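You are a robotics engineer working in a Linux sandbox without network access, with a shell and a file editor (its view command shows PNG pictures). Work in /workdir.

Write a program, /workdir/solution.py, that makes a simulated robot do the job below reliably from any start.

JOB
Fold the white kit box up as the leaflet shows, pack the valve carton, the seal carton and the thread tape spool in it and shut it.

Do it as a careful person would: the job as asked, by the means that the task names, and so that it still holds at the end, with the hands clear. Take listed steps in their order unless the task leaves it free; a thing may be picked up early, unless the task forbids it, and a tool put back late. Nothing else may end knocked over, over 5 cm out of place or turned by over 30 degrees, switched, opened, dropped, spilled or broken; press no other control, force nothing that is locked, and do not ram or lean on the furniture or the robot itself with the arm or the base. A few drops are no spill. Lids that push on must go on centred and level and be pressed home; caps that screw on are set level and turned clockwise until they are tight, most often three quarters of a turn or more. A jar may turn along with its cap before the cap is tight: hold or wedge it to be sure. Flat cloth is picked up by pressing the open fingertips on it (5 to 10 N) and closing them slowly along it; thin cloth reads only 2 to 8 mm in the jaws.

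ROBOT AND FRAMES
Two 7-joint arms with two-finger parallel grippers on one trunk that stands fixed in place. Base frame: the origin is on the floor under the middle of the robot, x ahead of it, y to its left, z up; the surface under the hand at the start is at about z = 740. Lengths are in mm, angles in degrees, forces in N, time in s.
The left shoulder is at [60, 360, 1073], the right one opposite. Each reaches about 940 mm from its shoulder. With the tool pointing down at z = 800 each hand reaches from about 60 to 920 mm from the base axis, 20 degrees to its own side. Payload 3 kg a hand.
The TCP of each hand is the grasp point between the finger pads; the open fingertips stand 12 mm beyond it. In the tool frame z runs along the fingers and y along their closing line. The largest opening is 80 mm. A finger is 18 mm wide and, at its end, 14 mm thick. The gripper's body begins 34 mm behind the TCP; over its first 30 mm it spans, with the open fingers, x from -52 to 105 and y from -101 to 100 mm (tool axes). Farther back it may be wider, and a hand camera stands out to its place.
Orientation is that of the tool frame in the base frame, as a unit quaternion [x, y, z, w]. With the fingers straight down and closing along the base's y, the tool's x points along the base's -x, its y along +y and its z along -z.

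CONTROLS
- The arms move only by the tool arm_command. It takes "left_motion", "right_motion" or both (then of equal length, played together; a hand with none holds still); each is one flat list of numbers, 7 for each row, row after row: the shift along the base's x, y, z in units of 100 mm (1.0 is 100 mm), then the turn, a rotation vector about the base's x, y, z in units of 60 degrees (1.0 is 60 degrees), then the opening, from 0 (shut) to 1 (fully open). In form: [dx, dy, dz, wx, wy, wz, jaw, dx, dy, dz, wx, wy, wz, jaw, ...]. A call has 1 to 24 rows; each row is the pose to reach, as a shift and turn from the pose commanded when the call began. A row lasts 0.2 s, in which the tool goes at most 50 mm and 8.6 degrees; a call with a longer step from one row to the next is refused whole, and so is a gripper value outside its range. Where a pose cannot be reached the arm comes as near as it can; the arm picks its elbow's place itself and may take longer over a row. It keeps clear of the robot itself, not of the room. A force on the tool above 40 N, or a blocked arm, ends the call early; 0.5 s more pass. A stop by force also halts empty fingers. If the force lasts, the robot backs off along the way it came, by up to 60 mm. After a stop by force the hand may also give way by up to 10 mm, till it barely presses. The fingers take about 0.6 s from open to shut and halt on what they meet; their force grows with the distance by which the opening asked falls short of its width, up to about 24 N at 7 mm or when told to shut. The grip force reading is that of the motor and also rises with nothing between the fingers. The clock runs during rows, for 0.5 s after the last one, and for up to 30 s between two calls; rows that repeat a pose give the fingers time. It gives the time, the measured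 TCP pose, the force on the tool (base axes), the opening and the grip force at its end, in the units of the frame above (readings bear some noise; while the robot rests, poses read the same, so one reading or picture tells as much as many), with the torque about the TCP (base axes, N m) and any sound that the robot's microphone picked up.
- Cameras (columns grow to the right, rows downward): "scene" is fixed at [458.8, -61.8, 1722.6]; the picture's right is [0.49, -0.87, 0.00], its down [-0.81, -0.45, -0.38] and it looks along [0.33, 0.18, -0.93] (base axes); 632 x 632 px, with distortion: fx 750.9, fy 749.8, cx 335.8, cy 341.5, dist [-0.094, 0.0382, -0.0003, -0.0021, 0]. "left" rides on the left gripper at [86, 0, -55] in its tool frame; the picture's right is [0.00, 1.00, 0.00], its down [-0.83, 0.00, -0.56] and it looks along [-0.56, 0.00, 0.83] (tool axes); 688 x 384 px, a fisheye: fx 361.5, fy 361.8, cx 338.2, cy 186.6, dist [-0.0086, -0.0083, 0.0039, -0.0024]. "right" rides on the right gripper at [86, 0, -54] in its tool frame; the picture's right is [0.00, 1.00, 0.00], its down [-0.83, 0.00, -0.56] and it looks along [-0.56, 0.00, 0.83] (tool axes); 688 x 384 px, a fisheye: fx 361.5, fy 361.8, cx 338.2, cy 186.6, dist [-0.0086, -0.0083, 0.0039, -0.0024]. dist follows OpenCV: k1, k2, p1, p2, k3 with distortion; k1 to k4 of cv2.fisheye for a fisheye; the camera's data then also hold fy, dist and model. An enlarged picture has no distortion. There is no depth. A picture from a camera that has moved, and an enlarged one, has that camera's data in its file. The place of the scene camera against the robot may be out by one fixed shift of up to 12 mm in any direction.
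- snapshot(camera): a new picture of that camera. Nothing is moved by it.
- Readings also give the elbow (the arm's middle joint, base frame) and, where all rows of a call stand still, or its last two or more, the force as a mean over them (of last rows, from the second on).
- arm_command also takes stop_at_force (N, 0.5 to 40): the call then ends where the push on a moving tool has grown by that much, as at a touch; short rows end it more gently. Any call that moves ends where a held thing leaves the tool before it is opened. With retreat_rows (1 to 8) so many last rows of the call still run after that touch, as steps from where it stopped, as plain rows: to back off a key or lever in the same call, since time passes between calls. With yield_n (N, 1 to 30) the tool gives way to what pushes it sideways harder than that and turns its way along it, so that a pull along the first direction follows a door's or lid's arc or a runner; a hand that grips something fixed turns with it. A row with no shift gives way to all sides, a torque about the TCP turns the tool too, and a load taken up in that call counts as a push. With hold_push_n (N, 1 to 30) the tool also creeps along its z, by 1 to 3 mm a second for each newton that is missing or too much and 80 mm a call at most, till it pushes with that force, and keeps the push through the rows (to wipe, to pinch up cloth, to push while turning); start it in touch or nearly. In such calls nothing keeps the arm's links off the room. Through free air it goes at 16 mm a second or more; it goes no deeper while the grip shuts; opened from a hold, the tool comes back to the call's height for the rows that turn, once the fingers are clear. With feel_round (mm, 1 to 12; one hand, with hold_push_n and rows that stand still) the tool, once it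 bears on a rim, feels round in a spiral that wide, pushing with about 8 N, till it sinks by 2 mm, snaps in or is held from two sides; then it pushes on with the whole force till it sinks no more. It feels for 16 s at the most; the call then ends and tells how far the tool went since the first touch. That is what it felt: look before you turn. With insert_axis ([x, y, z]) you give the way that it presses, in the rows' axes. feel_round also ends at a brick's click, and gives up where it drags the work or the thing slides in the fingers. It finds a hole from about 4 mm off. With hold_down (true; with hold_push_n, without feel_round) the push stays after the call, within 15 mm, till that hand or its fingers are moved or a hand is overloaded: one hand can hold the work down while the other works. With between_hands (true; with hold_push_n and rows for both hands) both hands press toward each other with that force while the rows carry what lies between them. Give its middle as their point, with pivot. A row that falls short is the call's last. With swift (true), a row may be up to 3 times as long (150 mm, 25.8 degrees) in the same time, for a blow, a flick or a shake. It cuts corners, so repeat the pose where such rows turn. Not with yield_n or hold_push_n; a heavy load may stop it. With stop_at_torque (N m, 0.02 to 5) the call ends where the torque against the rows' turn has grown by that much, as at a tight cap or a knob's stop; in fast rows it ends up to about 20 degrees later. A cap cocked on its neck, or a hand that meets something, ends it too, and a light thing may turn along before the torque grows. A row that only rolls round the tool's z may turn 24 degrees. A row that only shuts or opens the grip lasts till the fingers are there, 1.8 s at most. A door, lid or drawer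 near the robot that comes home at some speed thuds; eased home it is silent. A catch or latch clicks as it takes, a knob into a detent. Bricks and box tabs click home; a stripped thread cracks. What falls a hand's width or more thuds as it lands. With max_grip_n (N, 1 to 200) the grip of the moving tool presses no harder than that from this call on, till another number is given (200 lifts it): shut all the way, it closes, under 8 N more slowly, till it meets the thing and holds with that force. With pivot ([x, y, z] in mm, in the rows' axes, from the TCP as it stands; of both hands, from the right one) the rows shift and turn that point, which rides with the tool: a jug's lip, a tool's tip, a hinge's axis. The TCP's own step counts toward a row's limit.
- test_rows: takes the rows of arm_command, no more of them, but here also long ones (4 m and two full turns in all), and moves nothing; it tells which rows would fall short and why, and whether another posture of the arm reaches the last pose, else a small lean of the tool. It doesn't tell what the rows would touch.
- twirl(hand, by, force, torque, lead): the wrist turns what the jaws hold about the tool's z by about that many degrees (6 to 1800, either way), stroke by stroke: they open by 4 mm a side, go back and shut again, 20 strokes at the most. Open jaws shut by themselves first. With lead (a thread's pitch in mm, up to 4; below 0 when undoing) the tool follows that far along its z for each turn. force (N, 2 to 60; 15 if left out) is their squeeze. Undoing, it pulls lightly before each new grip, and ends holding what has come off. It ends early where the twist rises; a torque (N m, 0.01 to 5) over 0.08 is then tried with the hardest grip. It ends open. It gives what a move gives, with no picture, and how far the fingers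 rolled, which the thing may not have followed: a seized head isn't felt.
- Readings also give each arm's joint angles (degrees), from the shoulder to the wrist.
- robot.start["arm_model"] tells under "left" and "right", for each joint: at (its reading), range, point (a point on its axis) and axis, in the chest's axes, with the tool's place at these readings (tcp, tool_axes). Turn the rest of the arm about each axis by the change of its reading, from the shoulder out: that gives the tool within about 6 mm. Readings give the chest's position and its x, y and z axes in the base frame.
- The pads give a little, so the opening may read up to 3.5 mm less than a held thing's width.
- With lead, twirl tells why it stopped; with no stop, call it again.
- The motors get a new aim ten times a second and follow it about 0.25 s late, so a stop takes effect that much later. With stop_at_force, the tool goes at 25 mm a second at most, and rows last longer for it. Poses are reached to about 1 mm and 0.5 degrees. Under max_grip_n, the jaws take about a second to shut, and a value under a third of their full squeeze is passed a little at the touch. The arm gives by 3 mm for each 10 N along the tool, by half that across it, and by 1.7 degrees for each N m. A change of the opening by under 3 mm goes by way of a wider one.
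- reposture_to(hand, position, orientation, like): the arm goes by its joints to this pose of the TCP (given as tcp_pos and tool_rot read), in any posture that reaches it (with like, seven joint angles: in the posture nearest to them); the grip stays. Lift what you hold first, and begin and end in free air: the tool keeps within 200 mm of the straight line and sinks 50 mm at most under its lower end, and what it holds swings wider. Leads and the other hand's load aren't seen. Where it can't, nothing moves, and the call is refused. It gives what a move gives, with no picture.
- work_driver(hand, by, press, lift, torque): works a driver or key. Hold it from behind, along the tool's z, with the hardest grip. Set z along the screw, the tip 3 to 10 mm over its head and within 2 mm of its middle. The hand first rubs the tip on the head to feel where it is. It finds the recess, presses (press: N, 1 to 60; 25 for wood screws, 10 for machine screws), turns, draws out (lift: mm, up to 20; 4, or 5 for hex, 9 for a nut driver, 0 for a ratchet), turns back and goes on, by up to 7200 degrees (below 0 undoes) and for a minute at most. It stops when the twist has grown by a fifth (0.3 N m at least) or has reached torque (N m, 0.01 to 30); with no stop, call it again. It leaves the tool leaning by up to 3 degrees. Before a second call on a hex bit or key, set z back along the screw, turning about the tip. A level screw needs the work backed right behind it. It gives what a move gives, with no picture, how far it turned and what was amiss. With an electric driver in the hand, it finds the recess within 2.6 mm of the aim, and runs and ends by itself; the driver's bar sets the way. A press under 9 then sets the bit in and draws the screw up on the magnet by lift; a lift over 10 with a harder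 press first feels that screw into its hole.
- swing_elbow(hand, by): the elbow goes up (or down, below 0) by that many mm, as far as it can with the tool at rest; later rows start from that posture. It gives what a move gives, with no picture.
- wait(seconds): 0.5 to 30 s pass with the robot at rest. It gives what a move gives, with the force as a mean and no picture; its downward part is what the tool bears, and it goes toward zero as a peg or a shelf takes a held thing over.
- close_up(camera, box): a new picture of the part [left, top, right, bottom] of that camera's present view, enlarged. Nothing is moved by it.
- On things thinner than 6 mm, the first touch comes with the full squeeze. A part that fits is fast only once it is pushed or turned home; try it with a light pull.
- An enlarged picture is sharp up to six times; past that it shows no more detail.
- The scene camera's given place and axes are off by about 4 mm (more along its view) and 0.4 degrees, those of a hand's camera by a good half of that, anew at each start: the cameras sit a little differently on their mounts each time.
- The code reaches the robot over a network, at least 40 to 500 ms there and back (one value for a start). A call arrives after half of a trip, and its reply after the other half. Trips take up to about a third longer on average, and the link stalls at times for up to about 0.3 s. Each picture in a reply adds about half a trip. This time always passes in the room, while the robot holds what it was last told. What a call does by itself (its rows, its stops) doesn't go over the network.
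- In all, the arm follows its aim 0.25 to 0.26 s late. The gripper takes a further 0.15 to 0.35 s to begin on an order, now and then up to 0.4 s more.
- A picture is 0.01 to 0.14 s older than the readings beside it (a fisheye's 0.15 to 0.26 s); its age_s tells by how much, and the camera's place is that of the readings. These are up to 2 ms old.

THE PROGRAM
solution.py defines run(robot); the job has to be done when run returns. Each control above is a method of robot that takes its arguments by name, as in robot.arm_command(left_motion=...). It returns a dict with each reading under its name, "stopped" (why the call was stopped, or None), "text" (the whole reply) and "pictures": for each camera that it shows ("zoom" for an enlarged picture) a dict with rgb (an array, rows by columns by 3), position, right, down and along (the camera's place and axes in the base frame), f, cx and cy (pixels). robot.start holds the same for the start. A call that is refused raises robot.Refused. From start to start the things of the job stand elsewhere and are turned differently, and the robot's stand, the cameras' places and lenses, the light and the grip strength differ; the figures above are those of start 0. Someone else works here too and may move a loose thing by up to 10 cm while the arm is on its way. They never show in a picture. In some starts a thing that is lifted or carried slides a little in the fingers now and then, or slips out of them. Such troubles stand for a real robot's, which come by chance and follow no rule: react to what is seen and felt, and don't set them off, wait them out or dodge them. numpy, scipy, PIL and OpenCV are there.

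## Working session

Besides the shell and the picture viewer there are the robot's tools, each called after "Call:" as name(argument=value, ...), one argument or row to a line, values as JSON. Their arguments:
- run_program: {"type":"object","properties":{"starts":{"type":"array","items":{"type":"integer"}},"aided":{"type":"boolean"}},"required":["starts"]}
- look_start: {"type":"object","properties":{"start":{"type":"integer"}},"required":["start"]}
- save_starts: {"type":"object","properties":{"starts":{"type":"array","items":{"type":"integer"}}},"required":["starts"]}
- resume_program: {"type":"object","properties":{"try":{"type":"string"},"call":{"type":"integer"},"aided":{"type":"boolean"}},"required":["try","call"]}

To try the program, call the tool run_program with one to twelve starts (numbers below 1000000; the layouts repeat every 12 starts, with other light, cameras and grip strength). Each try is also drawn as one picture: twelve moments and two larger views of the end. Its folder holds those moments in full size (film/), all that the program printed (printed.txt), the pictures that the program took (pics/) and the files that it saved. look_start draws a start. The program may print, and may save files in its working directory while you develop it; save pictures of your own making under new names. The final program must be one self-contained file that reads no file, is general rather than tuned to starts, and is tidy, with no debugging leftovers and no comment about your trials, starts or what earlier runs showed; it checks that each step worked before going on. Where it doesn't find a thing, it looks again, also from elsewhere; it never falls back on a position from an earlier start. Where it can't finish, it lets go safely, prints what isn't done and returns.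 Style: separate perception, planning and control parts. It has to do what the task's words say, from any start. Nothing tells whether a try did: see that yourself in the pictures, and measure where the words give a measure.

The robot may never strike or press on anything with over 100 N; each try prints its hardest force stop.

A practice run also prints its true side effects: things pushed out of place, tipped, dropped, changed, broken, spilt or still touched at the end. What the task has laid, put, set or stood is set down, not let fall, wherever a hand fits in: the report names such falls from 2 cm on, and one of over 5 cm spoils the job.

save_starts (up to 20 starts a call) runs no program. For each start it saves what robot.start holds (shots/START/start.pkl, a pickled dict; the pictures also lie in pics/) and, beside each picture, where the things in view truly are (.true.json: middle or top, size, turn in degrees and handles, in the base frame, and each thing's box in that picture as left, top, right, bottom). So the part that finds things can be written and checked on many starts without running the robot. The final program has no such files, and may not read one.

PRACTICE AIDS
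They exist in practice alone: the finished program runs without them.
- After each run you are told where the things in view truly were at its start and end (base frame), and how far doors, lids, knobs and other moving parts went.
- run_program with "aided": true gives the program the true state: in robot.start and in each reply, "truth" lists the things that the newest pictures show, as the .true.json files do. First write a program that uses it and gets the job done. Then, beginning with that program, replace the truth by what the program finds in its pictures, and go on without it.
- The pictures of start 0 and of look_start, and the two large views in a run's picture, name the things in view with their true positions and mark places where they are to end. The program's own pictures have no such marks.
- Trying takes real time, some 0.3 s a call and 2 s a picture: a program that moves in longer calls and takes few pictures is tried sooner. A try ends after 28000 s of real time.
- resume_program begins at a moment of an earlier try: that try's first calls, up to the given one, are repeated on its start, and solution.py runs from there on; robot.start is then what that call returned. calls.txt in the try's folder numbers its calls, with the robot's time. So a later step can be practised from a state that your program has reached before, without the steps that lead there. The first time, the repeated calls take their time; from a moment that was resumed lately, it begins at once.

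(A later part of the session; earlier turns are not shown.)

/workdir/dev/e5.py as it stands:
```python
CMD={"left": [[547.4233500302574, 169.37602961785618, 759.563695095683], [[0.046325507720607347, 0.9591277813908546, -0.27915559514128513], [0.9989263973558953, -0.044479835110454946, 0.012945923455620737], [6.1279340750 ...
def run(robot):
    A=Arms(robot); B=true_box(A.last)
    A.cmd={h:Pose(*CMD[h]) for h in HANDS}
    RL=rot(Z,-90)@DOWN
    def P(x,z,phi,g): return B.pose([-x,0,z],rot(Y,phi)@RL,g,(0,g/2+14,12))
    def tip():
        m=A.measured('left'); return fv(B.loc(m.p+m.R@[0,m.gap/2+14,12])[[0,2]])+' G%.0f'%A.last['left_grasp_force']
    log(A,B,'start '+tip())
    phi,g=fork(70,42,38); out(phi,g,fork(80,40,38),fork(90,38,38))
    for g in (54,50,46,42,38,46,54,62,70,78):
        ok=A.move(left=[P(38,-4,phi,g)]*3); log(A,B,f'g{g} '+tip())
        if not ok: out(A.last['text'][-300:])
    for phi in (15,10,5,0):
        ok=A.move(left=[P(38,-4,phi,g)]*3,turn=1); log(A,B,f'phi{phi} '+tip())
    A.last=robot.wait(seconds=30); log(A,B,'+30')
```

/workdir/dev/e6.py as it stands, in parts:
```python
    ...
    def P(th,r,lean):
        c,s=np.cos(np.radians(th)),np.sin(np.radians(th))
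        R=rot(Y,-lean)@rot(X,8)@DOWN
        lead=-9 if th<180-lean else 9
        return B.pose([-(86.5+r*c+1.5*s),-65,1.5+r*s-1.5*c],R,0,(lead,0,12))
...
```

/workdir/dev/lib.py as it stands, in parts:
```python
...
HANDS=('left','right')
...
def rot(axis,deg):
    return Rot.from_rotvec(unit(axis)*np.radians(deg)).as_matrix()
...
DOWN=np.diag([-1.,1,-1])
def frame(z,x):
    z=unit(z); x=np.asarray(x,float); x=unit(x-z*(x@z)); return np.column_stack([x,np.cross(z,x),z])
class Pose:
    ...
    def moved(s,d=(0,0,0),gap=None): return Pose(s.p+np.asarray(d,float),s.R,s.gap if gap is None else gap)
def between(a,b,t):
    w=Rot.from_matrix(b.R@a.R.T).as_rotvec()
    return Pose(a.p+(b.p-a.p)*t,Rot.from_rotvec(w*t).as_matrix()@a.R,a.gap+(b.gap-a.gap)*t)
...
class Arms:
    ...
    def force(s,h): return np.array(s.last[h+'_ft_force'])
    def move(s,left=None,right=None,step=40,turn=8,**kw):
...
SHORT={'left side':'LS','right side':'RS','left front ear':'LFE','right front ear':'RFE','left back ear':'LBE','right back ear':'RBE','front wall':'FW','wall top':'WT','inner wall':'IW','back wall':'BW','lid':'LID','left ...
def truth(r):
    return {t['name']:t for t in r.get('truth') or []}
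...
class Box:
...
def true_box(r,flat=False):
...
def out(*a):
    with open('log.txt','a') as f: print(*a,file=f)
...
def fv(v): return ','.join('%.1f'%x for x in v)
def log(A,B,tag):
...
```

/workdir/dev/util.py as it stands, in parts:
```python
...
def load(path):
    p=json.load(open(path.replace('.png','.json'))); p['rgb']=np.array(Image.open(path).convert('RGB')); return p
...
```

View /workdir/runs/017_start6/film.png

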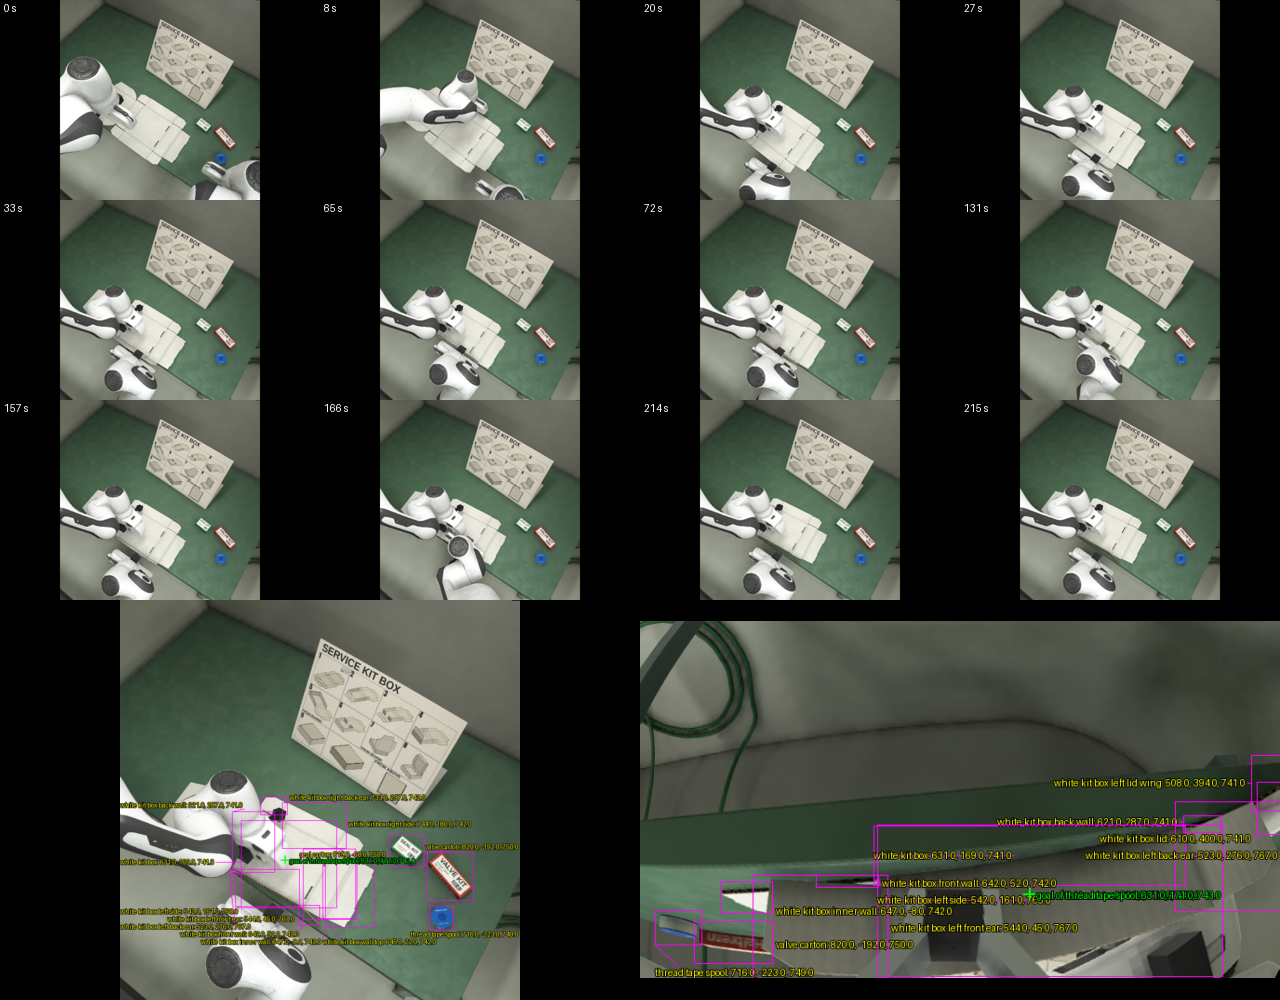

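```bash
cd /workdir; cut -c1-150 runs/017_start6/calls.txt | tail -22; ls runs/017_start6 runs/017_start6/*/ | head -40
```

```text
18 58.6 s wait
19 62.4 s arm_command
20 64.6 s arm_command
21 66.9 s arm_command
22 69.3 s arm_command
23 71.5 s arm_command
24 74.9 s arm_command
25 95.4 s wait
26 100.4 s arm_command
27 131.0 s wait
28 136.0 s arm_command
29 156.6 s wait
30 162.0 s arm_command
31 162.8 s arm_command
32 164.7 s arm_command
33 166.1 s arm_command
34 167.1 s arm_command
35 169.8 s arm_command
36 173.2 s arm_command
37 193.8 s wait
38 214.4 s wait
39 214.5 s test_rows
runs/017_start6:
calls.txt
film
film.png
log.txt
pics
printed.txt
rec.jsonl
solution.py

runs/017_start6/film/:
00_0s.png
01_8s.png
02_20s.png
03_27s.png
04_33s.png
05_65s.png
06_72s.png
07_131s.png
08_157s.png
09_166s.png
10_214s.png
11_215s.png

runs/017_start6/pics/:
000_left.json
000_left.png
000_right.json
000_right.png
000_scene.json
000_scene.png
```

```bash
cd /workdir; cat > dev/m1.py <<'EOF'
import mujoco, numpy as np
from scipy.spatial.transform import Rotation as Rot
rng=np.random.default_rng(0)
def box_mesh(s): return ' '.join(f'{a*s[0]} {b*s[1]} {c*s[2]}' for a in(-1,1) for b in(-1,1) for c in(-1,1))
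for ft,pt in (('box','box'),('mesh','box'),('box','mesh')):
    fs=(.009,.007,.009); ps=(.0865,.087,.0013)
    g=lambda t,n,s: f'<geom type="box" size="{s[0]} {s[1]} {s[2]}"/>' if t=='box' else f'<geom type="mesh" mesh="{n}"/>'
    m=mujoco.MjModel.from_xml_string(f'<mujoco><asset><mesh name="f" vertex="{box_mesh(fs)}"/><mesh name="p" vertex="{box_mesh(ps)}"/></asset><worldbody><body><freejoint/>{g(pt,"p",ps)}</body><body><freejoint/>{g(ft,"f",fs)}</body></worldbody></mujoco>')
    d=mujoco.MjData(m)
    C=np.array([[a*fs[0],b*fs[1],c*fs[2]] for a in(-1,1) for b in(-1,1) for c in(-1,1)])
    for name,(ax,ay) in dict(flat=(0,0),edge=(0,16),corner=(12,8)).items():
      for pen in (.3e-3,1e-3,1.6e-3):
        bad=0;none=0;N=20000;worst=0
        for i in range(N):
            R=Rot.from_euler('xyz',[ax+rng.normal()*.3,ay+rng.normal()*.3,rng.normal()*2],degrees=True)
            z=ps[2]-pen-R.apply(C)[:,2].min()
            d.qpos[7:10]=[rng.uniform(-.06,.06),rng.uniform(-.06,.06),z]; d.qpos[10:14]=R.as_quat()[[3,0,1,2]]
            mujoco.mj_kinematics(m,d); mujoco.mj_collision(m,d)
            if d.ncon==0: none+=1; continue
            dist=d.contact.dist.min(); nz=np.abs(d.contact.frame[:,2]).min()
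            if dist<-pen*1.3 or nz<.98: bad+=1; worst=min(worst,dist)
        print(ft,pt,name,pen,'bad',bad,'none',none,worst,'ncon',d.ncon,d.contact.dist.min())
EOF
python dev/m1.py
```

```text
box box flat 0.0003 bad 0 none 0 0 ncon 4 -0.0002999999999999999
box box flat 0.001 bad 0 none 0 0 ncon 4 -0.0010000000000000009
box box flat 0.0016 bad 0 none 0 0 ncon 4 -0.0015999999999999999
box box edge 0.0003 bad 0 none 0 0 ncon 2 -0.0002999999999999999
box box edge 0.001 bad 0 none 0 0 ncon 2 -0.0009999999999999992
box box edge 0.0016 bad 0 none 0 0 ncon 2 -0.0015999999999999999
box box corner 0.0003 bad 0 none 0 0 ncon 1 -0.00029999999999999645
box box corner 0.001 bad 0 none 0 0 ncon 1 -0.0009999999999999992
box box corner 0.0016 bad 0 none 0 0 ncon 1 -0.001599999999999999
mesh box flat 0.0003 bad 0 none 0 0 ncon 2 -0.00029999961062912323
mesh box flat 0.001 bad 0 none 0 0 ncon 1 -0.0009999996122003084
mesh box flat 0.0016 bad 0 none 0 0 ncon 2 -0.0015999996126084797
mesh box edge 0.0003 bad 0 none 0 0 ncon 1 -0.0002999995219821116
mesh box edge 0.001 bad 0 none 0 0 ncon 2 -0.000999999519640283
mesh box edge 0.0016 bad 0 none 0 0 ncon 2 -0.0015999995219806067
mesh box corner 0.0003 bad 0 none 0 0 ncon 1 -0.0002999996136027203
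mesh box corner 0.001 bad 0 none 0 0 ncon 1 -0.0009999996119957237
mesh box corner 0.0016 bad 0 none 0 0 ncon 1 -0.0015999996122904722
box mesh flat 0.0003 bad 0 none 0 0 ncon 1 -0.00030000000353902836
box mesh flat 0.001 bad 0 none 0 0 ncon 1 -0.0010000000035390291
box mesh flat 0.0016 bad 0 none 0 0 ncon 1 -0.0016000000035390307
box mesh edge 0.0003 bad 0 none 0 0 ncon 1 -0.00030000000353903183
box mesh edge 0.001 bad 0 none 0 0 ncon 1 -0.0010000000035390293
box mesh edge 0.0016 bad 0 none 0 0 ncon 1 -0.0016000000035390292
box mesh corner 0.0003 bad 0 none 0 0 ncon 1 -0.0003000000035390301
box mesh corner 0.001 bad 0 none 0 0 ncon 1 -0.0010000000035390291
box mesh corner 0.0016 bad 0 none 0 0 ncon 1 -0.001600000003539029
```

```bash
cd /workdir; cat > dev/res.py <<'EOF'
#!/usr/bin/env python
"""res.py RUN CALL : print CMD= line with the commanded poses after that call"""
import sys,json,glob
d=glob.glob(f'/workdir/runs/{int(sys.argv[1]):03d}_*')[0]; n=int(sys.argv[2])
t=[float(l.split()[1]) for l in open(d+'/calls.txt') if l.split()[0]==str(n)][0]
rs=[json.loads(l) for l in open(d+'/rec.jsonl')]
r=[r for r in rs if r['r']['t']<=t+0.06][-1]
print('CMD='+json.dumps(r['cmd']))
EOF
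chmod +x dev/res.py
cat > dev/e7.py <<'EOF'
def run(robot):
    A=Arms(robot); B=true_box(A.last)
    A.cmd={h:Pose(*CMD[h]) for h in HANDS}
    p=A.cmd['right']
    for n in (0,1,1,2,4,8):
        for i in range(n): A.last=robot.wait(seconds=30 if n>1 else 15)
        log(A,B,f'held {n}')
        A.move(right=[p.moved([-15,0,8]),p.moved([-50,0,8])]+[p.moved([-50,0,8])]*2,step=8); log(A,B,'rel')
        A.move(right=[p.moved([-15,0,8]),p,p],step=8); log(A,B,'in')
    A.move(right=[p.moved([-15,0,8]),p.moved([-50,0,8])]+[p.moved([-50,0,8])]*2,step=8); log(A,B,'rel')
    for i in range(4): A.last=robot.wait(seconds=30)
    log(A,B,'after')
EOF
(cat dev/lib.py; dev/res.py 17 31; cat dev/e7.py) > solution.py
```

```text
(no output)
```

Call:
resume_program(
  try="017_start6",
  call=31,
  aided=true,
)

```text
start 6: the program ran to its end; ended at 777 s after 33 calls; force stops 0; side effects: kit box is still touched; picture: runs/018_start6/film.png
truly, at the start (base frame, mm): white kit box middle [658.0, 163.0, 741.0], turned -1.0 degrees; valve carton middle [820.0, -192.0, 750.0], turned -110.0 degrees; white kit box inside top [658.0, 164.0, 743.0], turned -1.0 degrees; seal carton middle [819.0, -68.0, 750.0], turned -98.0 degrees; thread tape spool middle [716.0, -223.0, 749.0], turned -52.0 degrees; white kit box left side middle [545.0, 166.0, 741.0], turned to -0.0 degrees (shut 90.0, open 0.0); white kit box left back ear middle [548.0, 283.0, 741.0], turned to 0.0 degrees (shut 90.0, open 0.0); white kit box inner wall middle [653.0, -15.0, 741.0], turned to 0.0 degrees (shut 90.0, open 0.0); white kit box back wall middle [661.0, 281.0, 741.0], turned to -0.0 degrees (shut 90.0, open 0.0); white kit box left front ear middle [542.0, 48.0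, 741.0], turned to -0.0 degrees (shut 90.0, open 0.0); white kit box wall top middle [654.0, 14.0, 741.0], turned to 0.0 degrees (shut 90.0, open 0.0); white kit box front wall middle [655.0, 44.0, 741.0], turned to -0.0 degrees (shut 90.0, open 0.0); white kit box left lid wing middle [561.0, 400.0, 741.0], turned to 0.0 degrees (shut 90.0, open 0.0); white kit box lid middle [664.0, 394.0, 741.0], turned to -0.0 degrees (shut 90.0, open 0.0); white kit box right side middle [771.0, 160.0, 741.0], turned to -0.0 degrees (shut 90.0, open 0.0); white kit box right back ear middle [774.0, 277.0, 741.0], turned to 0.0 degrees (shut 90.0, open 0.0)
truly, at the end (base frame, mm): white kit box middle [622.0, 167.0, 741.0], turned 4.0 degrees; valve carton middle [820.0, -192.0, 750.0], turned -110.0 degrees; white kit box inside top [622.0, 168.0, 743.0], turned 4.0 degrees; seal carton middle [819.0, -68.0, 750.0], turned -98.0 degrees; thread tape spool middle [716.0, -223.0, 749.0], turned -52.0 degrees; white kit box back wall middle [614.0, 285.0, 741.0], turned to 0.1 degrees (shut 90.0, open 0.0); white kit box left side middle [531.0, 160.0, 768.0], turned to 79.8 degrees (shut 90.0, open 0.0); white kit box left front ear middle [539.0, 43.0, 768.0], turned to -0.7 degrees (shut 90.0, open 0.0); white kit box left back ear middle [523.0, 277.0, 767.0], turned to -0.7 degrees (shut 90.0, open 0.0); white kit box right back ear middle [727.0, 292.0, 742.0], turned to 0.6 degrees (shut 90.0, open 0.0); white kit box right side middle [735.0, 174.0, 742.0], turned to 0.1 degrees (shut 90.0, open 0.0); white kit box front wall middle [630.0, 49.0, 742.0], turned to -0.0 degrees (shut 90.0, open 0.0); white kit box wall top middle [633.0, 19.0, 742.0], turned to -0.0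 degrees (shut 90.0, open 0.0); white kit box lid middle [606.0, 397.0, 742.0], turned to -0.1 degrees (shut 90.0, open 0.0); white kit box inner wall middle [635.0, -11.0, 742.0], turned to 0.0 degrees (shut 90.0, open 0.0); white kit box left lid wing middle [503.0, 394.0, 742.0], turned to -0.0 degrees (shut 90.0, open 0.0)
truly, parts that move: white kit box left side turns from 90 (shut) to 0 (open) degrees: -0 at the start, -0 to 135.5 on the way, 79.8 at the end; white kit box left back ear turns from 90 (shut) to 0 (open) degrees: 0 at the start, -2.2 to 0 on the way, -0.7 at the end; white kit box inner wall turns from 90 (shut) to 0 (open) degrees: 0 at the start, 0 to 0 on the way, 0 at the end; white kit box back wall turns from 90 (shut) to 0 (open) degrees: -0 at the start, -0 to 4.2 on the way, 0.1 at the end; white kit box left front ear turns from 90 (shut) to 0 (open) degrees: -0 at the start, -2.2 to -0 on the way, -0.7 at the end; white kit box wall top turns from 90 (shut) to 0 (open) degrees: 0 at the start, 0 to 0 on the way, -0 at the end; white kit box front wall turns from 90 (shut) to 0 (open) degrees: -0 at the start, -0 to -0 on the way, -0 at the end; white kit box left lid wing turns from 90 (shut) to 0 (open) degrees: 0 at the start, 0 to 0 on the way, -0 at the end
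```

```bash
cd /workdir; ./L; sed -e 's/rot(Y,phi)@RL,g,(0,g\/2+14,12))/rot(X,-7)@rot(Y,phi)@RL,g,(9,g\/2+14,12))/' dev/e5.py > dev/e5b.py; grep -n "rot(X" dev/e5b.py; cat dev/lib.py dev/e5b.py > solution.py
```

```text
/workdir/runs/018_start6 13:30
held 0   t163 |l F0.4,1.0,13.2 e2.5,-0.6,5.5 |r F-2.4,1.3,6.5 e-0.7,0.9,3.7 | box 617,166,741 yaw 1 tilt 0 LS=135.5 LFE=-2.2 LBE=-2.2 RBE=1.2 
rel      t165 |l F-0.4,-1.0,13.0 e2.5,-0.6,5.5 |r | LS=76.2 LFE=-1.3 LBE=-1.3 
in       t168 |l F2.6,0.5,12.2 e2.8,-0.5,5.5 |r F-4.6,1.0,2.6 e-1.8,0.4,1.4 | box 618,166,741 yaw 1 tilt 0 LS=135.0 
held 1   t183 |l F2.4,0.4,13.2 e2.8,-0.6,5.5 |r F-4.6,0.5,2.3 e-1.2,0.1,1.5 | 
rel      t186 |l F2.9,-0.6,12.3 e2.8,-0.6,5.5 |r | box 618,166,741 yaw 2 tilt 0 LS=79.9 
in       t188 |l F1.6,-0.1,12.0 e2.9,-0.7,5.5 |r F-2.7,1.8,1.7 e-1.5,1.2,1.4 | box 619,166,741 yaw 2 tilt 0 LS=134.0 
held 1   t204 |l F2.9,-1.2,11.4 e2.8,-0.8,5.5 |r F-3.2,1.1,1.8 e-1.1,0.8,1.5 | 
rel      t206 |l F3.1,0.4,12.6 e2.8,-0.8,5.5 |r | LS=79.9 
in       t209 |l F2.0,-0.3,11.9 e2.8,-0.8,5.5 |r F-3.2,0.3,2.6 e-1.0,0.3,1.2 | LS=133.7 
held 2   t270 |l F1.6,-0.7,12.1 e2.7,-0.7,5.5 |r F-2.1,-0.4,2.9 | box 620,166,741 yaw 2 tilt 0 
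rel      t273 |l F1.9,-0.3,12.5 e2.7,-0.7,5.5 |r | LS=79.9 
in       t275 |l F1.2,-1.0,12.5 e2.7,-0.7,5.5 |r F-3.8,1.0,2.4 e-1.6,0.6,0.6 | LS=132.6 
held 4   t397 |l F1.6,0.7,13.9 e2.6,-0.5,5.5 |r F-1.3,-0.2,3.9 e-1.1,-0.1,1.2 | box 621,166,741 yaw 3 tilt 0 LS=130.5 
rel      t400 |l F0.5,0.3,13.7 e2.6,-0.5,5.5 |r | LS=79.9 
in       t402 |l F2.0,-0.1,12.2 e2.7,-0.5,5.5 |r F-3.4,0.0,0.9 e-1.8,0.5,0.9 | LS=129.5 
held 8   t647 |l F0.9,-0.1,13.2 e2.7,-0.4,5.5 |r F-2.5,-0.4,2.9 e-1.4,-0.1,0.7 | box 622,167,741 yaw 4 tilt 0 LS=125.6 LFE=-0.8 LBE=-0.8 RBE=0.7 
rel      t650 |l F0.9,0.5,13.6 e2.6,-0.4,5.5 |r | LS=79.9 
in       t652 |l F1.2,-0.6,12.7 e2.6,-0.4,5.5 |r F-2.3,0.9,3.2 e-0.8,0.7,1.3 | LS=125.6 
rel      t654 |l F1.2,-0.0,12.6 e2.6,-0.4,5.5 |r | LS=79.9 
after    t777 |l F-0.3,0.2,13.9 e2.3,-0.5,5.5 |r | 
6:    def P(x,z,phi,g): return B.pose([-x,0,z],rot(X,-7)@rot(Y,phi)@RL,g,(9,g/2+14,12))
```

Call:
resume_program(
  try="014_start6",
  call=9,
  aided=true,
)

```text
start 6: the program ran to its end; ended at 72 s after 15 calls; force stops 0; side effects: kit box is still touched; picture: runs/019_start6/film.png
truly, at the start (base frame, mm): white kit box middle [658.0, 163.0, 741.0], turned -1.0 degrees; valve carton middle [820.0, -192.0, 750.0], turned -110.0 degrees; white kit box inside top [658.0, 164.0, 743.0], turned -1.0 degrees; seal carton middle [819.0, -68.0, 750.0], turned -98.0 degrees; thread tape spool middle [716.0, -223.0, 749.0], turned -52.0 degrees; white kit box left side middle [545.0, 166.0, 741.0], turned to -0.0 degrees (shut 90.0, open 0.0); white kit box left back ear middle [548.0, 283.0, 741.0], turned to 0.0 degrees (shut 90.0, open 0.0); white kit box inner wall middle [653.0, -15.0, 741.0], turned to 0.0 degrees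 (shut 90.0, open 0.0); white kit box back wall middle [661.0, 281.0, 741.0], turned to -0.0 degrees (shut 90.0, open 0.0); white kit box left front ear middle [542.0, 48.0, 741.0], turned to -0.0 degrees (shut 90.0, open 0.0); white kit box wall top middle [654.0, 14.0, 741.0], turned to 0.0 degrees (shut 90.0, open 0.0); white kit box front wall middle [655.0, 44.0, 741.0], turned to -0.0 degrees (shut 90.0, open 0.0); white kit box left lid wing middle [561.0, 400.0, 741.0], turned to 0.0 degrees (shut 90.0, open 0.0); white kit box lid middle [664.0, 394.0, 741.0], turned to -0.0 degrees (shut 90.0, open 0.0); white kit box right side middle [771.0, 160.0, 741.0], turned to -0.0 degrees (shut 90.0, open 0.0); white kit box right back ear middle [774.0, 277.0, 741.0], turned to 0.0 degrees (shut 90.0, open 0.0)
truly, at the end (base frame, mm): white kit box middle [632.0, 158.0, 741.0], turned -2.0 degrees; valve carton middle [820.0, -192.0, 750.0], turned -110.0 degrees; white kit box inside top [632.0, 160.0, 743.0], turned -2.0 degrees; seal carton middle [819.0, -68.0, 750.0], turned -98.0 degrees; thread tape spool middle [716.0, -223.0, 749.0], turned -52.0 degrees; white kit box left side middle [527.0, 161.0, 761.0], turned to 45.9 degrees (shut 90.0, open 0.0); white kit box left back ear middle [530.0, 278.0, 761.0], turned to 0.0 degrees (shut 90.0, open 0.0); white kit box left front ear middle [524.0, 43.0, 761.0], turned to 0.0 degrees (shut 90.0, open 0.0); white kit box back wall middle [635.0, 276.0, 741.0], turned to 0.0 degrees (shut 90.0, open 0.0); white kit box front wall middle [628.0, 40.0, 742.0], turned to 0.0 degrees (shut 90.0, open 0.0); white kit box wall top middle [628.0, 10.0, 742.0], turned to -0.0 degrees (shut 90.0, open 0.0); white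 kit box inner wall middle [627.0, -20.0, 742.0], turned to -0.0 degrees (shut 90.0, open 0.0); white kit box right side middle [745.0, 155.0, 742.0], turned to 0.3 degrees (shut 90.0, open 0.0); white kit box left lid wing middle [535.0, 395.0, 742.0], turned to 0.0 degrees (shut 90.0, open 0.0); white kit box right back ear middle [748.0, 272.0, 742.0], turned to 0.2 degrees (shut 90.0, open 0.0); white kit box right front ear middle [741.0, 37.0, 742.0], turned to 0.1 degrees (shut 90.0, open 0.0)
truly, parts that move: white kit box left side turns from 90 (shut) to 0 (open) degrees: -0 at the start, -0 to 90.2 on the way, 45.9 at the end; white kit box left back ear turns from 90 (shut) to 0 (open) degrees: 0 at the start, 0 to 0 on the way, 0 at the end; white kit box inner wall turns from 90 (shut) to 0 (open) degrees: 0 at the start, 0 to 0 on the way, -0 at the end; white kit box back wall turns from 90 (shut) to 0 (open) degrees: -0 at the start, -0 to 0.1 on the way, 0 at the end; white kit box left front ear turns from 90 (shut) to 0 (open) degrees: -0 at the start, -0 to -0 on the way, 0 at the end; white kit box wall top turns from 90 (shut) to 0 (open) degrees: 0 at the start, 0 to 0 on the way, -0 at the end; white kit box front wall turns from 90 (shut) to 0 (open) degrees: -0 at the start, -0 to 0.1 on the way, 0 at the end; white kit box left lid wing turns from 90 (shut) to 0 (open) degrees: 0 at the start, 0 to 0 on the way, 0 at the end
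```

```bash
cd /workdir; ./L
```

```text
/workdir/runs/019_start6 13:31
start -37.9,2.0 G3 t22 |l F-2.6,1.3,11.5 e1.4,-0.2,5.5 g59.1 |r | box 625,165,741 yaw -3 tilt 0 LS=66.9 
16.227717071172048 58.18035162465658 (np.float64(18.173983260326395), np.float64(51.82096128019555)) (np.float64(19.22554441024521), np.float64(45.23048201728566))
g54 -35.1,2.1 G3 t23 |l F-0.2,3.4,9.0 e1.9,1.6,4.7 g55.4 |r | box 629,160,741 yaw -2 tilt 0 LS=69.4 
g50 -35.7,2.0 G2 t24 |l F-2.5,3.4,10.3 e1.4,0.9,4.4 g51.1 |r | box 630,159,741 yaw -2 tilt 0 LS=73.2 
g46 -36.5,2.3 G2 t26 |l F-3.0,2.5,11.7 e1.1,0.5,4.8 |r | LS=78.4 
g42 -35.9,2.5 G4 t27 |l F-1.3,1.4,10.0 e1.4,0.2,5.1 g42.8 |r | box 631,159,741 yaw -1 tilt 0 LS=83.5 
g38 -36.3,2.2 G2 t28 |l F-4.1,3.2,12.4 e1.2,-0.0,4.9 g38.7 |r | LS=90.2 
g46 -35.8,2.5 G1 t29 |l F-0.5,1.5,11.4 e1.9,-0.1,4.9 |r | box 632,158,741 yaw -1 tilt 0 LS=76.6 
g54 -35.0,1.9 G0 t30 |l F-0.0,0.7,8.7 e2.7,-0.3,4.2 |r F-1.3,-0.7,0.5 | box 633,158,741 yaw -1 tilt 0 LS=66.2 
g62 -36.2,2.1 G0 t31 |l F-0.9,0.2,10.5 e1.7,-0.3,4.3 |r | box 632,158,741 yaw -1 tilt 0 LS=59.0 
g70 -36.7,2.1 G0 t33 |l F-1.7,0.4,9.3 e1.5,-0.1,4.2 g68.7 |r F1.5,0.4,0.5 | box 631,158,741 yaw -2 tilt 0 LS=53.4 
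g78 -36.1,2.4 G0 t34 |l F-1.9,1.1,9.5 e1.8,-0.2,4.5 g77.3 |r | box 632,158,741 yaw -2 tilt 0 LS=46.0 
phi15 -36.3,2.4 G0 t35 |l F-1.1,0.0,9.2 e1.7,-0.2,4.5 |r | 
phi10 -36.0,2.6 G0 t37 |l F-1.7,1.1,10.0 e1.9,-0.1,4.6 |r | 
phi5 -36.1,3.5 G0 t39 |l F-0.1,0.9,10.7 e1.8,-0.3,5.7 |r | 
phi0 -36.0,4.2 G0 t41 |l F0.0,1.9,10.9 e1.9,-0.3,6.0 |r | 
+30      t72 |l F0.7,1.4,11.6 e1.9,-0.5,6.0 |r | 
```

```bash
cd /workdir; cat dev/g.py | head -40; cat dev/util.py; python - <<'EOF'
import pickle,json,numpy as np
s=pickle.load(open('shots/0/start.pkl','rb'))
print(s['arm_model']['left'])
for i in range(12):
    T={t['name']:t for t in json.load(open(f'shots/{i}/pics/000_scene.true.json'))['things']} if isinstance(json.load(open(f'shots/{i}/pics/000_scene.true.json')),dict) else {t['name']:t for t in json.load(open(f'shots/{i}/pics/000_scene.true.json'))}
    print(i,[(k[:5],T[k]['centre'][:2],T[k]['yaw']) for k in ('white kit box','valve carton','seal carton','thread tape spool') if k in T])
EOF
```

```text
from util import *
import glob
D='../runs/003_start0/'
L=[l for l in open(D+'printed.txt') if l.startswith('[[')]
poses=[json.loads(l[:l.rindex(' [')]) for l in L]
f=sorted(glob.glob(D+'pics/*zoom.png'))
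out=[]
for i,fn in enumerate(f):
    p=load(fn); P,R,g=poses[i//2]; P=np.array(P); R=np.array(R)
    half,zc=(135,-70) if i%2==0 else (54,-15)
    s=600/(2*half)
    a=np.arange(600)/s-half; z=zc+np.arange(600)/s-half
    Aa,Zz=np.meshgrid(a,z)
    ax=R[:,0] if i<2 else R[:,1]
    W=P+Aa[...,None]*ax+Zz[...,None]*R[:,2]
    uv=project(p,W).astype(np.float32); im=cv2.remap(p['rgb'],uv[...,0],uv[...,1],cv2.INTER_CUBIC)
    st=20 if i%2==0 else 10
    ov=im.copy()
    for t in range(-300,300,st):
        u=int((t+half)*s); cv2.line(ov,(u,0),(u,600),(255,0,0),1); cv2.putText(im,str(t),(u-10,12),0,0.38,(255,255,0))
        v=int((t-zc+half)*s); cv2.line(ov,(0,v),(600,v),(255,0,0),1); cv2.putText(im,str(t),(0,v),0,0.38,(255,255,0))
    out.append(cv2.addWeighted(im,0.75,ov,0.25,0))
Image.fromarray(np.vstack([np.hstack([out[0],out[2],out[6]]),np.hstack([out[1],out[3],out[5]])])).save('../tmp/grip.png')
import json, numpy as np, cv2
from PIL import Image
def load(path):
    p=json.load(open(path.replace('.png','.json'))); p['rgb']=np.array(Image.open(path).convert('RGB')); return p
def project(p,P):
    P=np.asarray(P,float); d=P-np.asarray(p['position'])
    x=d@np.asarray(p['right']); y=d@np.asarray(p['down']); z=d@np.asarray(p['along'])
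    m=p.get('model'); fy=p.get('fy',p['f'])
    if m=='fisheye':
        r=np.hypot(x,y)+1e-9; th=np.arctan2(r,z); k=p['dist']; t2=th*th
        td=th*(1+k[0]*t2+k[1]*t2**2+k[2]*t2**3+k[3]*t2**4); a=x/r*td; b=y/r*td
    else:
        a=x/z; b=y/z
        if m=='radial':
            k1,k2,p1,p2,k3=p['dist']; r2=a*a+b*b; s=1+k1*r2+k2*r2**2+k3*r2**3
            a,b=a*s+2*p1*a*b+p2*(r2+2*a*a), b*s+p1*(r2+2*b*b)+2*p2*a*b
    return np.stack([p['f']*a+p['cx'],fy*b+p['cy']],-1)
def rect(p,c,yaw,xr,yr,s,z=743):
    a=np.radians(yaw)
    ys=np.arange(yr[1],yr[0],-1/s); xs=np.arange(xr[1],xr[0],-1/s)
    Y,X=np.meshgrid(ys,xs)
    P=np.stack([c[0]+X*np.cos(a)-Y*np.sin(a),c[1]+X*np.sin(a)+Y*np.cos(a),np.full_like(X,z)],-1)
    uv=project(p,P).astype(np.float32)
    return cv2.remap(p['rgb'],uv[...,0],uv[...,1],cv2.INTER_CUBIC)
{'at': [7.11, 4.97, 3.36, 112.28, -0.33, 62.76, 10.61], 'range': [[-164.0, 164.0], [-99.0, 99.0], [-164.0, 164.0], [6.0, 174.0], [-164.0, 164.0], [-33.0, 179.0], [-209.0, 119.0]], 'point': [[60.0, 360.0, 0.0], [60.0, 360.0, 0.0], [87.2, 356.6, 314.8], [168.0, 341.7, 307.7], [540.8, 272.3, 205.3], [540.8, 272.3, 205.3], [627.3, 256.1, 98.3]], 'axis': [[0.0, 0.0, -1.0], [0.1238, 0.9923, 0.0], [-0.0859, 0.0107, -0.9962], [0.1815, 0.9834, -0.0051], [-0.8739, 0.1637, 0.4576], [0.1841, 0.9829, 0.0], [-0.0001, 0.0, 1.0]], 'slides': [False, False, False, False, False, False, False], 'tcp': [627.3, 256.1, -1.7], 'tool_axes': [[-1.0, 0.0, -0.0001], [0.0, 1.0, 0.0], [0.0001, 0.0, -1.0]]}
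0 [('white', [703.0, 132.0], 4.0), ('valve', [878.0, -72.0], -50.0), ('seal ', [789.0, -182.0], -87.0), ('threa', [663.0, -193.0], -80.0)]
1 [('white', [663.0, 141.0], 15.0), ('valve', [850.0, -106.0], -79.0), ('seal ', [762.0, -113.0], -107.0), ('threa', [681.0, -159.0], -98.0)]
2 [('white', [721.0, 161.0], -7.0), ('valve', [879.0, -146.0], -59.0), ('seal ', [764.0, -115.0], -74.0), ('threa', [657.0, -157.0], -48.0)]
3 [('white', [703.0, 162.0], 24.0), ('valve', [843.0, -149.0], -60.0), ('seal ', [715.0, -105.0], -107.0), ('threa', [709.0, -192.0], -99.0)]
4 [('white', [666.0, 99.0], 2.0), ('valve', [850.0, -210.0], -75.0), ('seal ', [740.0, -174.0], -72.0), ('threa', [636.0, -191.0], -74.0)]
5 [('white', [664.0, 154.0], -6.0), ('valve', [822.0, -124.0], -102.0), ('seal ', [737.0, -137.0], -102.0), ('threa', [643.0, -190.0], -74.0)]
6 [('white', [658.0, 163.0], -1.0), ('valve', [820.0, -192.0], -110.0), ('seal ', [819.0, -68.0], -98.0), ('threa', [716.0, -223.0], -52.0)]
7 [('white', [685.0, 105.0], -13.0), ('valve', [827.0, -122.0], -108.0), ('seal ', [709.0, -171.0], -104.0), ('threa', [586.0, -158.0], -82.0)]
8 [('white', [708.0, 140.0], 11.0), ('valve', [864.0, -170.0], -48.0), ('seal ', [749.0, -130.0], -95.0), ('threa', [638.0, -171.0], -71.0)]
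9 [('white', [689.0, 156.0], -22.0), ('valve', [889.0, -163.0], -94.0), ('seal ', [772.0, -101.0], -93.0), ('threa', [599.0, -141.0], -82.0)]
10 [('white', [676.0, 114.0], 12.0), ('valve', [818.0, -225.0], -99.0), ('seal ', [722.0, -188.0], -96.0), ('threa', [639.0, -159.0], -63.0)]
11 [('white', [722.0, 134.0], -10.0), ('valve', [878.0, -155.0], -96.0), ('seal ', [763.0, -187.0], -88.0), ('threa', [615.0, -186.0], -95.0)]
```

```bash
cd /workdir; cat > dev/kin.py <<'EOF'
import pickle,numpy as np
from scipy.optimize import least_squares
from lib import *
S=pickle.load(open('/workdir/shots/0/start.pkl','rb')); M=S['arm_model']; CH=np.array([0,0,1073.1])
def fk(h,q,pts=False):
    m=M[h]; R=np.eye(3); t=np.zeros(3); P=[]
    for i in range(7):
        p=np.array(m['point'][i]); P.append(R@p+t+CH)
        r=rot(m['axis'][i],q[i]-m['at'][i]); t=t+R@(p-r@p); R=R@r
    p=R@m['tcp']+t+CH; Rt=R@np.array(m['tool_axes']).T
    return (p,Rt,np.array(P)) if pts else (p,Rt)
def ik(h,p,R,q0=None):
    m=M[h]; lo,hi=np.array(m['range']).T; q0=np.clip(m['at'] if q0 is None else q0,lo+1,hi-1)
    def f(q):
        a,b=fk(h,q); return np.r_[a-p,np.degrees(Rot.from_matrix(b@R.T).as_rotvec())*3,(q-q0)*0.003]
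    r=least_squares(f,q0,bounds=(lo,hi),x_scale=10,max_nfev=80); return r.x,np.linalg.norm(r.fun[:6])
if __name__=='__main__':
    for lean in (0,10,20,30,45):
        for x in range(840,1100,10):
            q,e=ik('right',[x,-360,755],rot(Y,-lean)@DOWN)
            if e>1: break
            ql=q
        print(lean,x-10-60,ql)
    for z in (800,850,950):
        for x in range(840,1100,10):
            q,e=ik('right',[x,-360,z],DOWN)
            if e>1: break
        print('z',z,x-70)
EOF
cd dev; python kin.py
```

```text
0 800 [ 0.  84.2 -0.1 26.8  0.1 68.7 -0. ]
10 830 [-0.3 84.4  0.9 29.3 -1.1 56.4  0.2]
20 850 [-0.7 79.7  1.5 41.7 -1.9 38.7  0.6]
30 870 [-0.8 82.7  1.6 40.6 -2.5 26.8  0.9]
45 880 [-1.1 85.1  1.6 44.1 -4.8  5.8  2.9]
z 800 800
z 850 800
z 950 800
```

```bash
cd /workdir; cat > dev/model.py <<'EOF'
THICK=3.0
def _mirror(pts): return [(-x,y) for x,y in pts]
def _sym(pts): return pts+_mirror(pts)[::-1]
def _flip(pts): return [(x,-y) for x,y in pts]
_SIDE=[(86.5,-89),(140,-89),(140,89),(86.5,89)]
_EAR=[(90,88.7),(138,88.7),(138,128.5),(128,148.5),(90,148.5)]
_WING=[(82,151.5),(105,158),(121,176),(127.5,201),(127.5,294),(82,311)]
# name: parent, hinge point, outward direction, outline
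PANELS={'base':(None,None,None,_sym([(86.5,-91.5),(86.5,91.5)])),
 'LS':('base',(-86.5,0),(-1,0),_mirror(_SIDE)),'RS':('base',(86.5,0),(1,0),_SIDE),
 'LFE':('LS',(-113.5,-88.7),(0,-1),_flip(_mirror(_EAR))),'RFE':('RS',(113.5,-88.7),(0,-1),_flip(_EAR)),
 'LBE':('LS',(-113.5,88.7),(0,1),_mirror(_EAR)),'RBE':('RS',(113.5,88.7),(0,1),_EAR),
 'FW':('base',(0,-91.5),(0,-1),_sym([(88,-144.7),(88,-91.5)])),
 'WT':('FW',(0,-144.7),(0,-1),_sym([(84,-152),(84,-144.7)])),
 'IW':('WT',(0,-152),(0,-1),_sym([(81,-202.7),(84,-152)])),
 'BW':('base',(0,91.5),(0,1),_sym([(86.5,91.5),(86.5,144.2)])),
 'LID':('BW',(0,144.2),(0,1),_sym([(82.5,144.2),(82.5,318)])),
 'LW':('LID',(-82,230.6),(-1,0),_mirror(_WING)),'RW':('LID',(82,230.6),(1,0),_WING),
 'FL':('LID',(0,318),(0,1),_sym([(77.5,318),(66.5,363.5)]))}
def panel_frames(angles):
    F={'base':(np.eye(3),np.zeros(3))}
    for n,(par,h,o,_) in PANELS.items():
        if par is None: continue
        R,t=F[par]; p=np.array([*h,THICK/2]); r=rot(np.cross([*o,0],Z),angles.get(n,0))
        F[n]=(R@r,t+R@(p-r@p))
    return F
ANG={}
def true_box(r,flat=False):
    T=truth(r); a=[]; w=[]
    seen={v:T['white kit box '+k] for k,v in SHORT.items() if 'white kit box '+k in T}
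    ANG.update({k:t['now'] for k,t in seen.items()})
    F=panel_frames(ANG)
    if 'white kit box' in T: a.append((0,0)); w.append(T['white kit box']['centre'][:2])
    for k,t in seen.items():
        R,p=F[k]; a.append((R@[*PANELS[k][1],1.5]+p)[:2]); w.append(t['pivot'][:2])
    a=np.array(a,float); w=np.array(w,float)
    a0=a-a.mean(0); w0=w-w.mean(0)
    yaw=np.degrees(np.arctan2((a0[:,0]*w0[:,1]-a0[:,1]*w0[:,0]).sum(),(a0*w0).sum()))
    return Box(w.mean(0)-rot(Z,yaw)[:2,:2]@a.mean(0),yaw)
EOF
cat > dev/steps.py <<'EOF'
PARK={'left':Pose([450,470,1000],DOWN,80),'right':Pose([430,-200,1000],DOWN,80)}
def tool(cam,lean=(0,0)):
    """fingers down, camera toward cam, the top of the tool leaning by lean (degrees toward x, y)"""
    l=np.array([*lean,0.]); R=frame(-Z,cam)
    return rot(np.cross(Z,l),np.linalg.norm(l))@R if l.any() else R
def low_corner(R,g):
    c=np.array([[sx*9,sy*(g/2+14),12] for sx in(-1,1) for sy in(-1,1)],float)
    return c[np.argmin((c@R.T)[:,2])]
def corner_pose(B,p,R,g): return B.pose(p,R,g,low_corner(R,g))
def yaw_of(h,R):
    a=np.degrees(np.arctan2(-R[0,1]-R[1,0],R[1,1]-R[0,0])); mid=-56 if h=='left' else 65
    return (a-mid+180)%360-180+mid
def route(A,h,goal,z):
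    """up to z, across while turning the way the wrist allows, and down"""
    c=A.cmd[h]; a,b=yaw_of(h,c.R),yaw_of(h,goal.R)
    up=Pose([*c.p[:2],max(z,c.p[2])],c.R,c.gap); over=Pose([*goal.p[:2],max(z,goal.p[2])],goal.R,goal.gap)
    mid=between(up,over,.5)
    if abs(a-b)>120: mid.R=rot(Z,(a+b)/2)@DOWN
    return [up,mid,over,goal]
def travel(A,z=840,**goals): return A.move(**{h:route(A,h,g,z) for h,g in goals.items()})
def bear(A,hands,f):
    for _ in range(6):
        err={h:f-A.force(h)[2] for h in hands}
        if max(map(abs,err.values()))<1.5: break
        A.move(**{h:A.cmd[h].moved(-Z*np.clip(e*0.4,-4,4)) for h,e in err.items()})
def hold(A,B,h,p,R,g,f,z=840):
    travel(A,z,**{h:corner_pose(B,[*p,12],R,g)})
    A.move(**{h:corner_pose(B,[*p,3-f*0.5],R,g)},step=4); bear(A,[h],f); log(A,B,'hold')
def drag(A,B,G):
    spots={'left':((0,200),tool(-X,(-8,8))),'right':((-20,-120),tool(-X,(-8,-8)))}
    def at(t,z):
        b=Box(B.c+(G.c-B.c)*t,B.yaw+(G.yaw-B.yaw)*t)
        return {h:corner_pose(b,[*p,z],R,0) for h,(p,R) in spots.items()}
    travel(A,**at(0,12)); A.move(**at(0,0),step=4); bear(A,HANDS,6); log(A,B,'pressed')
    dz={h:A.cmd[h].p-p.p for h,p in at(0,0).items()}
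    A.move(**{h:[at(t,0)[h].moved(dz[h]) for t in np.linspace(0,1,5)[1:]] for h in HANDS},step=7); log(A,B,'dragged')
    A.move(**{h:A.cmd[h].moved([0,0,30]) for h in HANDS},step=15); log(A,B,'lifted')
def s_place(A,robot):
    G=Box((580,170),0)
    for _ in range(3):
        B=true_box(A.last); out('box',fv(B.c),'%.1f'%B.yaw)
        if np.linalg.norm(B.c-G.c)<5 and abs(B.yaw)<1.5: break
        drag(A,B,G)
class Fork:
    def __init__(s,B,name,along,cam,seat):
        _,h,o,_=PANELS[name]; s.B=B; s.o=np.array([*o,0.]); s.h=np.array([*h,0.])+np.abs(np.cross(s.o,Z))*along; s.cam=cam; s.seat=seat
    def pose(s,phi,g,z,back=0):
        R=rot(np.cross(s.cam,Z),6)@rot(np.cross(s.o,Z),phi)@frame(-Z,s.cam)
        return s.B.pose(s.h-s.o*(s.seat-back)+Z*z,R,g,(-9,-np.sign(R[:,1]@s.o)*(g/2+14),12))
    def at(s,th,r,k):
        c,n=np.cos(np.radians(th)),np.sin(np.radians(th))
        d=np.array([s.seat+r*c+1.5*n,r*n-1.5*c-1.5]); w=np.sqrt(d@d-k*k)
        return np.degrees(np.arctan2(d[1],d[0])-np.arctan2(k,w)),min(w-14,80)
def fold_side(A,robot,B,name,lever):
    F=Fork(B,name,0,Y,48)
    if lever:
        R=tool(-X,(-25,-10))
        travel(A,left=F.pose(-12,80,70,16),right=corner_pose(B,[-125,-60,15],R,0))
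        A.move(right=corner_pose(B,[-125,-60,-12],R,0),step=4); log(A,B,'lever')
        A.move(left=F.pose(-12,80,26,16),step=15); log(A,B,'down')
        A.move(left=F.pose(-12,80,26,-3),step=5); log(A,B,'hooked')
        A.move(right=[corner_pose(B,[-125,-60,15],R,0)],step=6); A.move(right=[corner_pose(B,[-150,-200,100],R,0)]); log(A,B,'unlever')
    else:
        travel(A,left=F.pose(-18,80,9,14)); A.move(left=F.pose(-18,80,9,-1),step=4); log(A,B,'hooked')
    A.move(left=[F.pose(0,80,7),F.pose(5,80,3),F.pose(7,80,-5)],step=4,turn=3); bear(A,['left'],18); log(A,B,'seated')
    z=A.cmd['left'].p[2]-F.pose(7,80,0).p[2]
    for keys in (((45,45,18),(60,43,18),(75,41,18),(90,39,18)),((100,39,18),(110,21,0),(122,21,0),(135,21,0))):
        A.move(left=[F.pose(*F.at(*k),z) for k in keys],step=2,turn=1.5); log(A,B,f'{keys[-1][0]} G{A.last["left_grasp_force"]:.0f}')
    A.last=robot.wait(seconds=8); log(A,B,'held')
    A.move(left=[F.pose(20,45,z),F.pose(15,62,8),F.pose(10,66,70)],step=6,turn=3); log(A,B,'released')
def s_far(A,robot): fold_side(A,robot,true_box(A.last),'RS',True)
def s_near(A,robot): fold_side(A,robot,true_box(A.last),'LS',False)
def fold_ear(A,B,h,sx,sy):
    R=tool(sy*Y); o=-sx*np.sign(R[0,1])
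    def P(x,y,g,z=22): return B.pose([sx*x,sy*y,z],R,g,(0,o*g/2,12))
    travel(A,**{h:P(140,130,10)})
    A.move(**{h:[P(105,130,10),P(80,126,40),P(60,114,64)]},step=8); log(A,B,'ear a')
    A.move(**{h:[P(46,98,72),P(42,80,72),P(48,56,66)]},step=8); log(A,B,'ear b')
    A.move(**{h:[P(60,54,36),P(76,54,14),P(76,54,14)]},step=4); log(A,B,'ear c')
    A.move(**{h:[P(55,54,55),P(30,56,80),P(30,56,80,85)]},step=10); log(A,B,'ear d')
def s_fears(A,robot):
    B=true_box(A.last)
    hold(A,B,'left',(0,60),tool(-X,(6,-5)),80,13)
    for sx in (1,-1): fold_ear(A,true_box(A.last),'right',sx,-1)
def run(robot):
    A=Arms(robot)
    if 'CMD' in globals(): A.cmd={h:Pose(*CMD[h]) for h in HANDS}
    for s in STEPS.split():
        out('==',s); globals()['s_'+s](A,robot)
EOF
cat > B <<'EOF'
#!/bin/bash
# B "steps" [run call]
cd /workdir; (cat dev/lib.py dev/model.py; echo "STEPS='$1'"; [ -n "$2" ] && dev/res.py $2 $3; cat dev/steps.py) > solution.py; python -c "import ast;ast.parse(open('solution.py').read())"
EOF
chmod +x B; ./B "place far near fears"
```

```text
(no output)
```

Call:
run_program(
  starts=[3],
  aided=true,
)

```text
start 3: the program ran to its end; ended at 129 s after 50 calls; force stops 1, the hardest at 40 N; side effects: kit box left front ear is still touched; picture: runs/020_start3/film.png
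truly, at the start (base frame, mm): white kit box middle [703.0, 162.0, 741.0], turned 24.0 degrees; valve carton middle [843.0, -149.0, 750.0], turned -60.0 degrees; white kit box inside top [703.0, 164.0, 743.0], turned 24.0 degrees; seal carton middle [715.0, -105.0, 750.0], turned -107.0 degrees; thread tape spool middle [709.0, -192.0, 749.0], turned -99.0 degrees; white kit box left back ear middle [553.0, 224.0, 741.0], turned to 0.0 degrees (shut 90.0, open 0.0); white kit box left lid wing middle [515.0, 335.0, 741.0], turned to 0.0 degrees (shut 90.0, open 0.0); white kit box back wall middle [656.0, 270.0, 741.0], turned to -0.0 degrees (shut 90.0, open 0.0); white kit box lid middle [610.0, 374.0, 741.0], turned to -0.0 degrees (shut 90.0, open 0.0); white kit box left side middle [600.0, 116.0, 741.0], turned to -0.0 degrees (shut 90.0, open 0.0); white kit box lid flap middle [566.0, 473.0, 741.0], turned to 0.0 degrees (shut 90.0, open 0.0); white kit box right back ear middle [759.0, 315.0, 741.0], turned to 0.0 degrees (shut 90.0, open 0.0); white kit box right lid wing middle [703.0, 418.0, 741.0], turned to 0.0 degrees (shut 90.0, open 0.0); white kit box left front ear middle [648.0, 9.0, 741.0], turned to -0.0 degrees (shut 90.0, open 0.0); white kit box right side middle [807.0, 208.0, 741.0], turned to -0.0 degrees (shut 90.0, open 0.0); white kit box front wall middle [751.0, 54.0, 741.0], turned to -0.0 degrees (shut 90.0, open 0.0)
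truly, at the end (base frame, mm): white kit box middle [580.0, 249.0, 742.0], turned -5.0 degrees; valve carton middle [843.0, -149.0, 750.0], turned -60.0 degrees; white kit box inside top [580.0, 251.0, 743.0], turned -5.0 degrees; seal carton middle [715.0, -105.0, 750.0], turned -107.0 degrees; thread tape spool middle [709.0, -192.0, 749.0], turned -99.0 degrees; white kit box left front ear middle [479.0, 140.0, 768.0], turned to 1.5 degrees (shut 90.0, open 0.0); white kit box back wall middle [591.0, 367.0, 742.0], turned to -0.0 degrees (shut 90.0, open 0.0); white kit box left side middle [488.0, 257.0, 768.0], turned to 78.3 degrees (shut 90.0, open 0.0); white kit box left back ear middle [499.0, 374.0, 767.0], turned to 0.0 degrees (shut 90.0, open 0.0); white kit box right side middle [677.0, 240.0, 766.0], turned to 65.9 degrees (shut 90.0, open 0.0); white kit box right back ear middle [688.0, 357.0, 765.0], turned to -1.0 degrees (shut 90.0, open 0.0); white kit box front wall middle [570.0, 131.0, 741.0], turned to 0.0 degrees (shut 90.0, open 0.0); white kit box wall top middle [567.0, 101.0, 742.0], turned to 0.9 degrees (shut 90.0, open 0.0); white kit box inner wall middle [564.0, 72.0, 743.0], turned to 1.1 degrees (shut 90.0, open 0.0); white kit box right front ear middle [660.0, 125.0, 768.0], turned to 13.4 degrees (shut 90.0, open 0.0); white kit box lid middle [601.0, 479.0, 741.0], turned to 0.0 degrees (shut 90.0, open 0.0)
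truly, parts that move: white kit box left back ear turns from 90 (shut) to 0 (open) degrees: 0 at the start, 0 to 0 on the way, 0 at the end; white kit box left lid wing turns from 90 (shut) to 0 (open) degrees: 0 at the start, 0 to 0.1 on the way, 0.1 at the end; white kit box back wall turns from 90 (shut) to 0 (open) degrees: -0 at the start, -0.1 to 1.8 on the way, -0 at the end; white kit box lid turns from 90 (shut) to 0 (open) degrees: -0 at the start, -0.1 to -0 on the way, 0 at the end; white kit box left side turns from 90 (shut) to 0 (open) degrees: -0 at the start, -4.8 to 131.4 on the way, 78.3 at the end; white kit box lid flap turns from 90 (shut) to 0 (open) degrees: 0 at the start, 0 to 0 on the way, 0 at the end; white kit box right back ear turns from 90 (shut) to 0 (open) degrees: 0 at the start, -1 to 0 on the way, -1 at the end; white kit box right lid wing turns from 90 (shut) to 0 (open) degrees: 0 at the start, 0 to 0.7 on the way, 0.7 at the end
```

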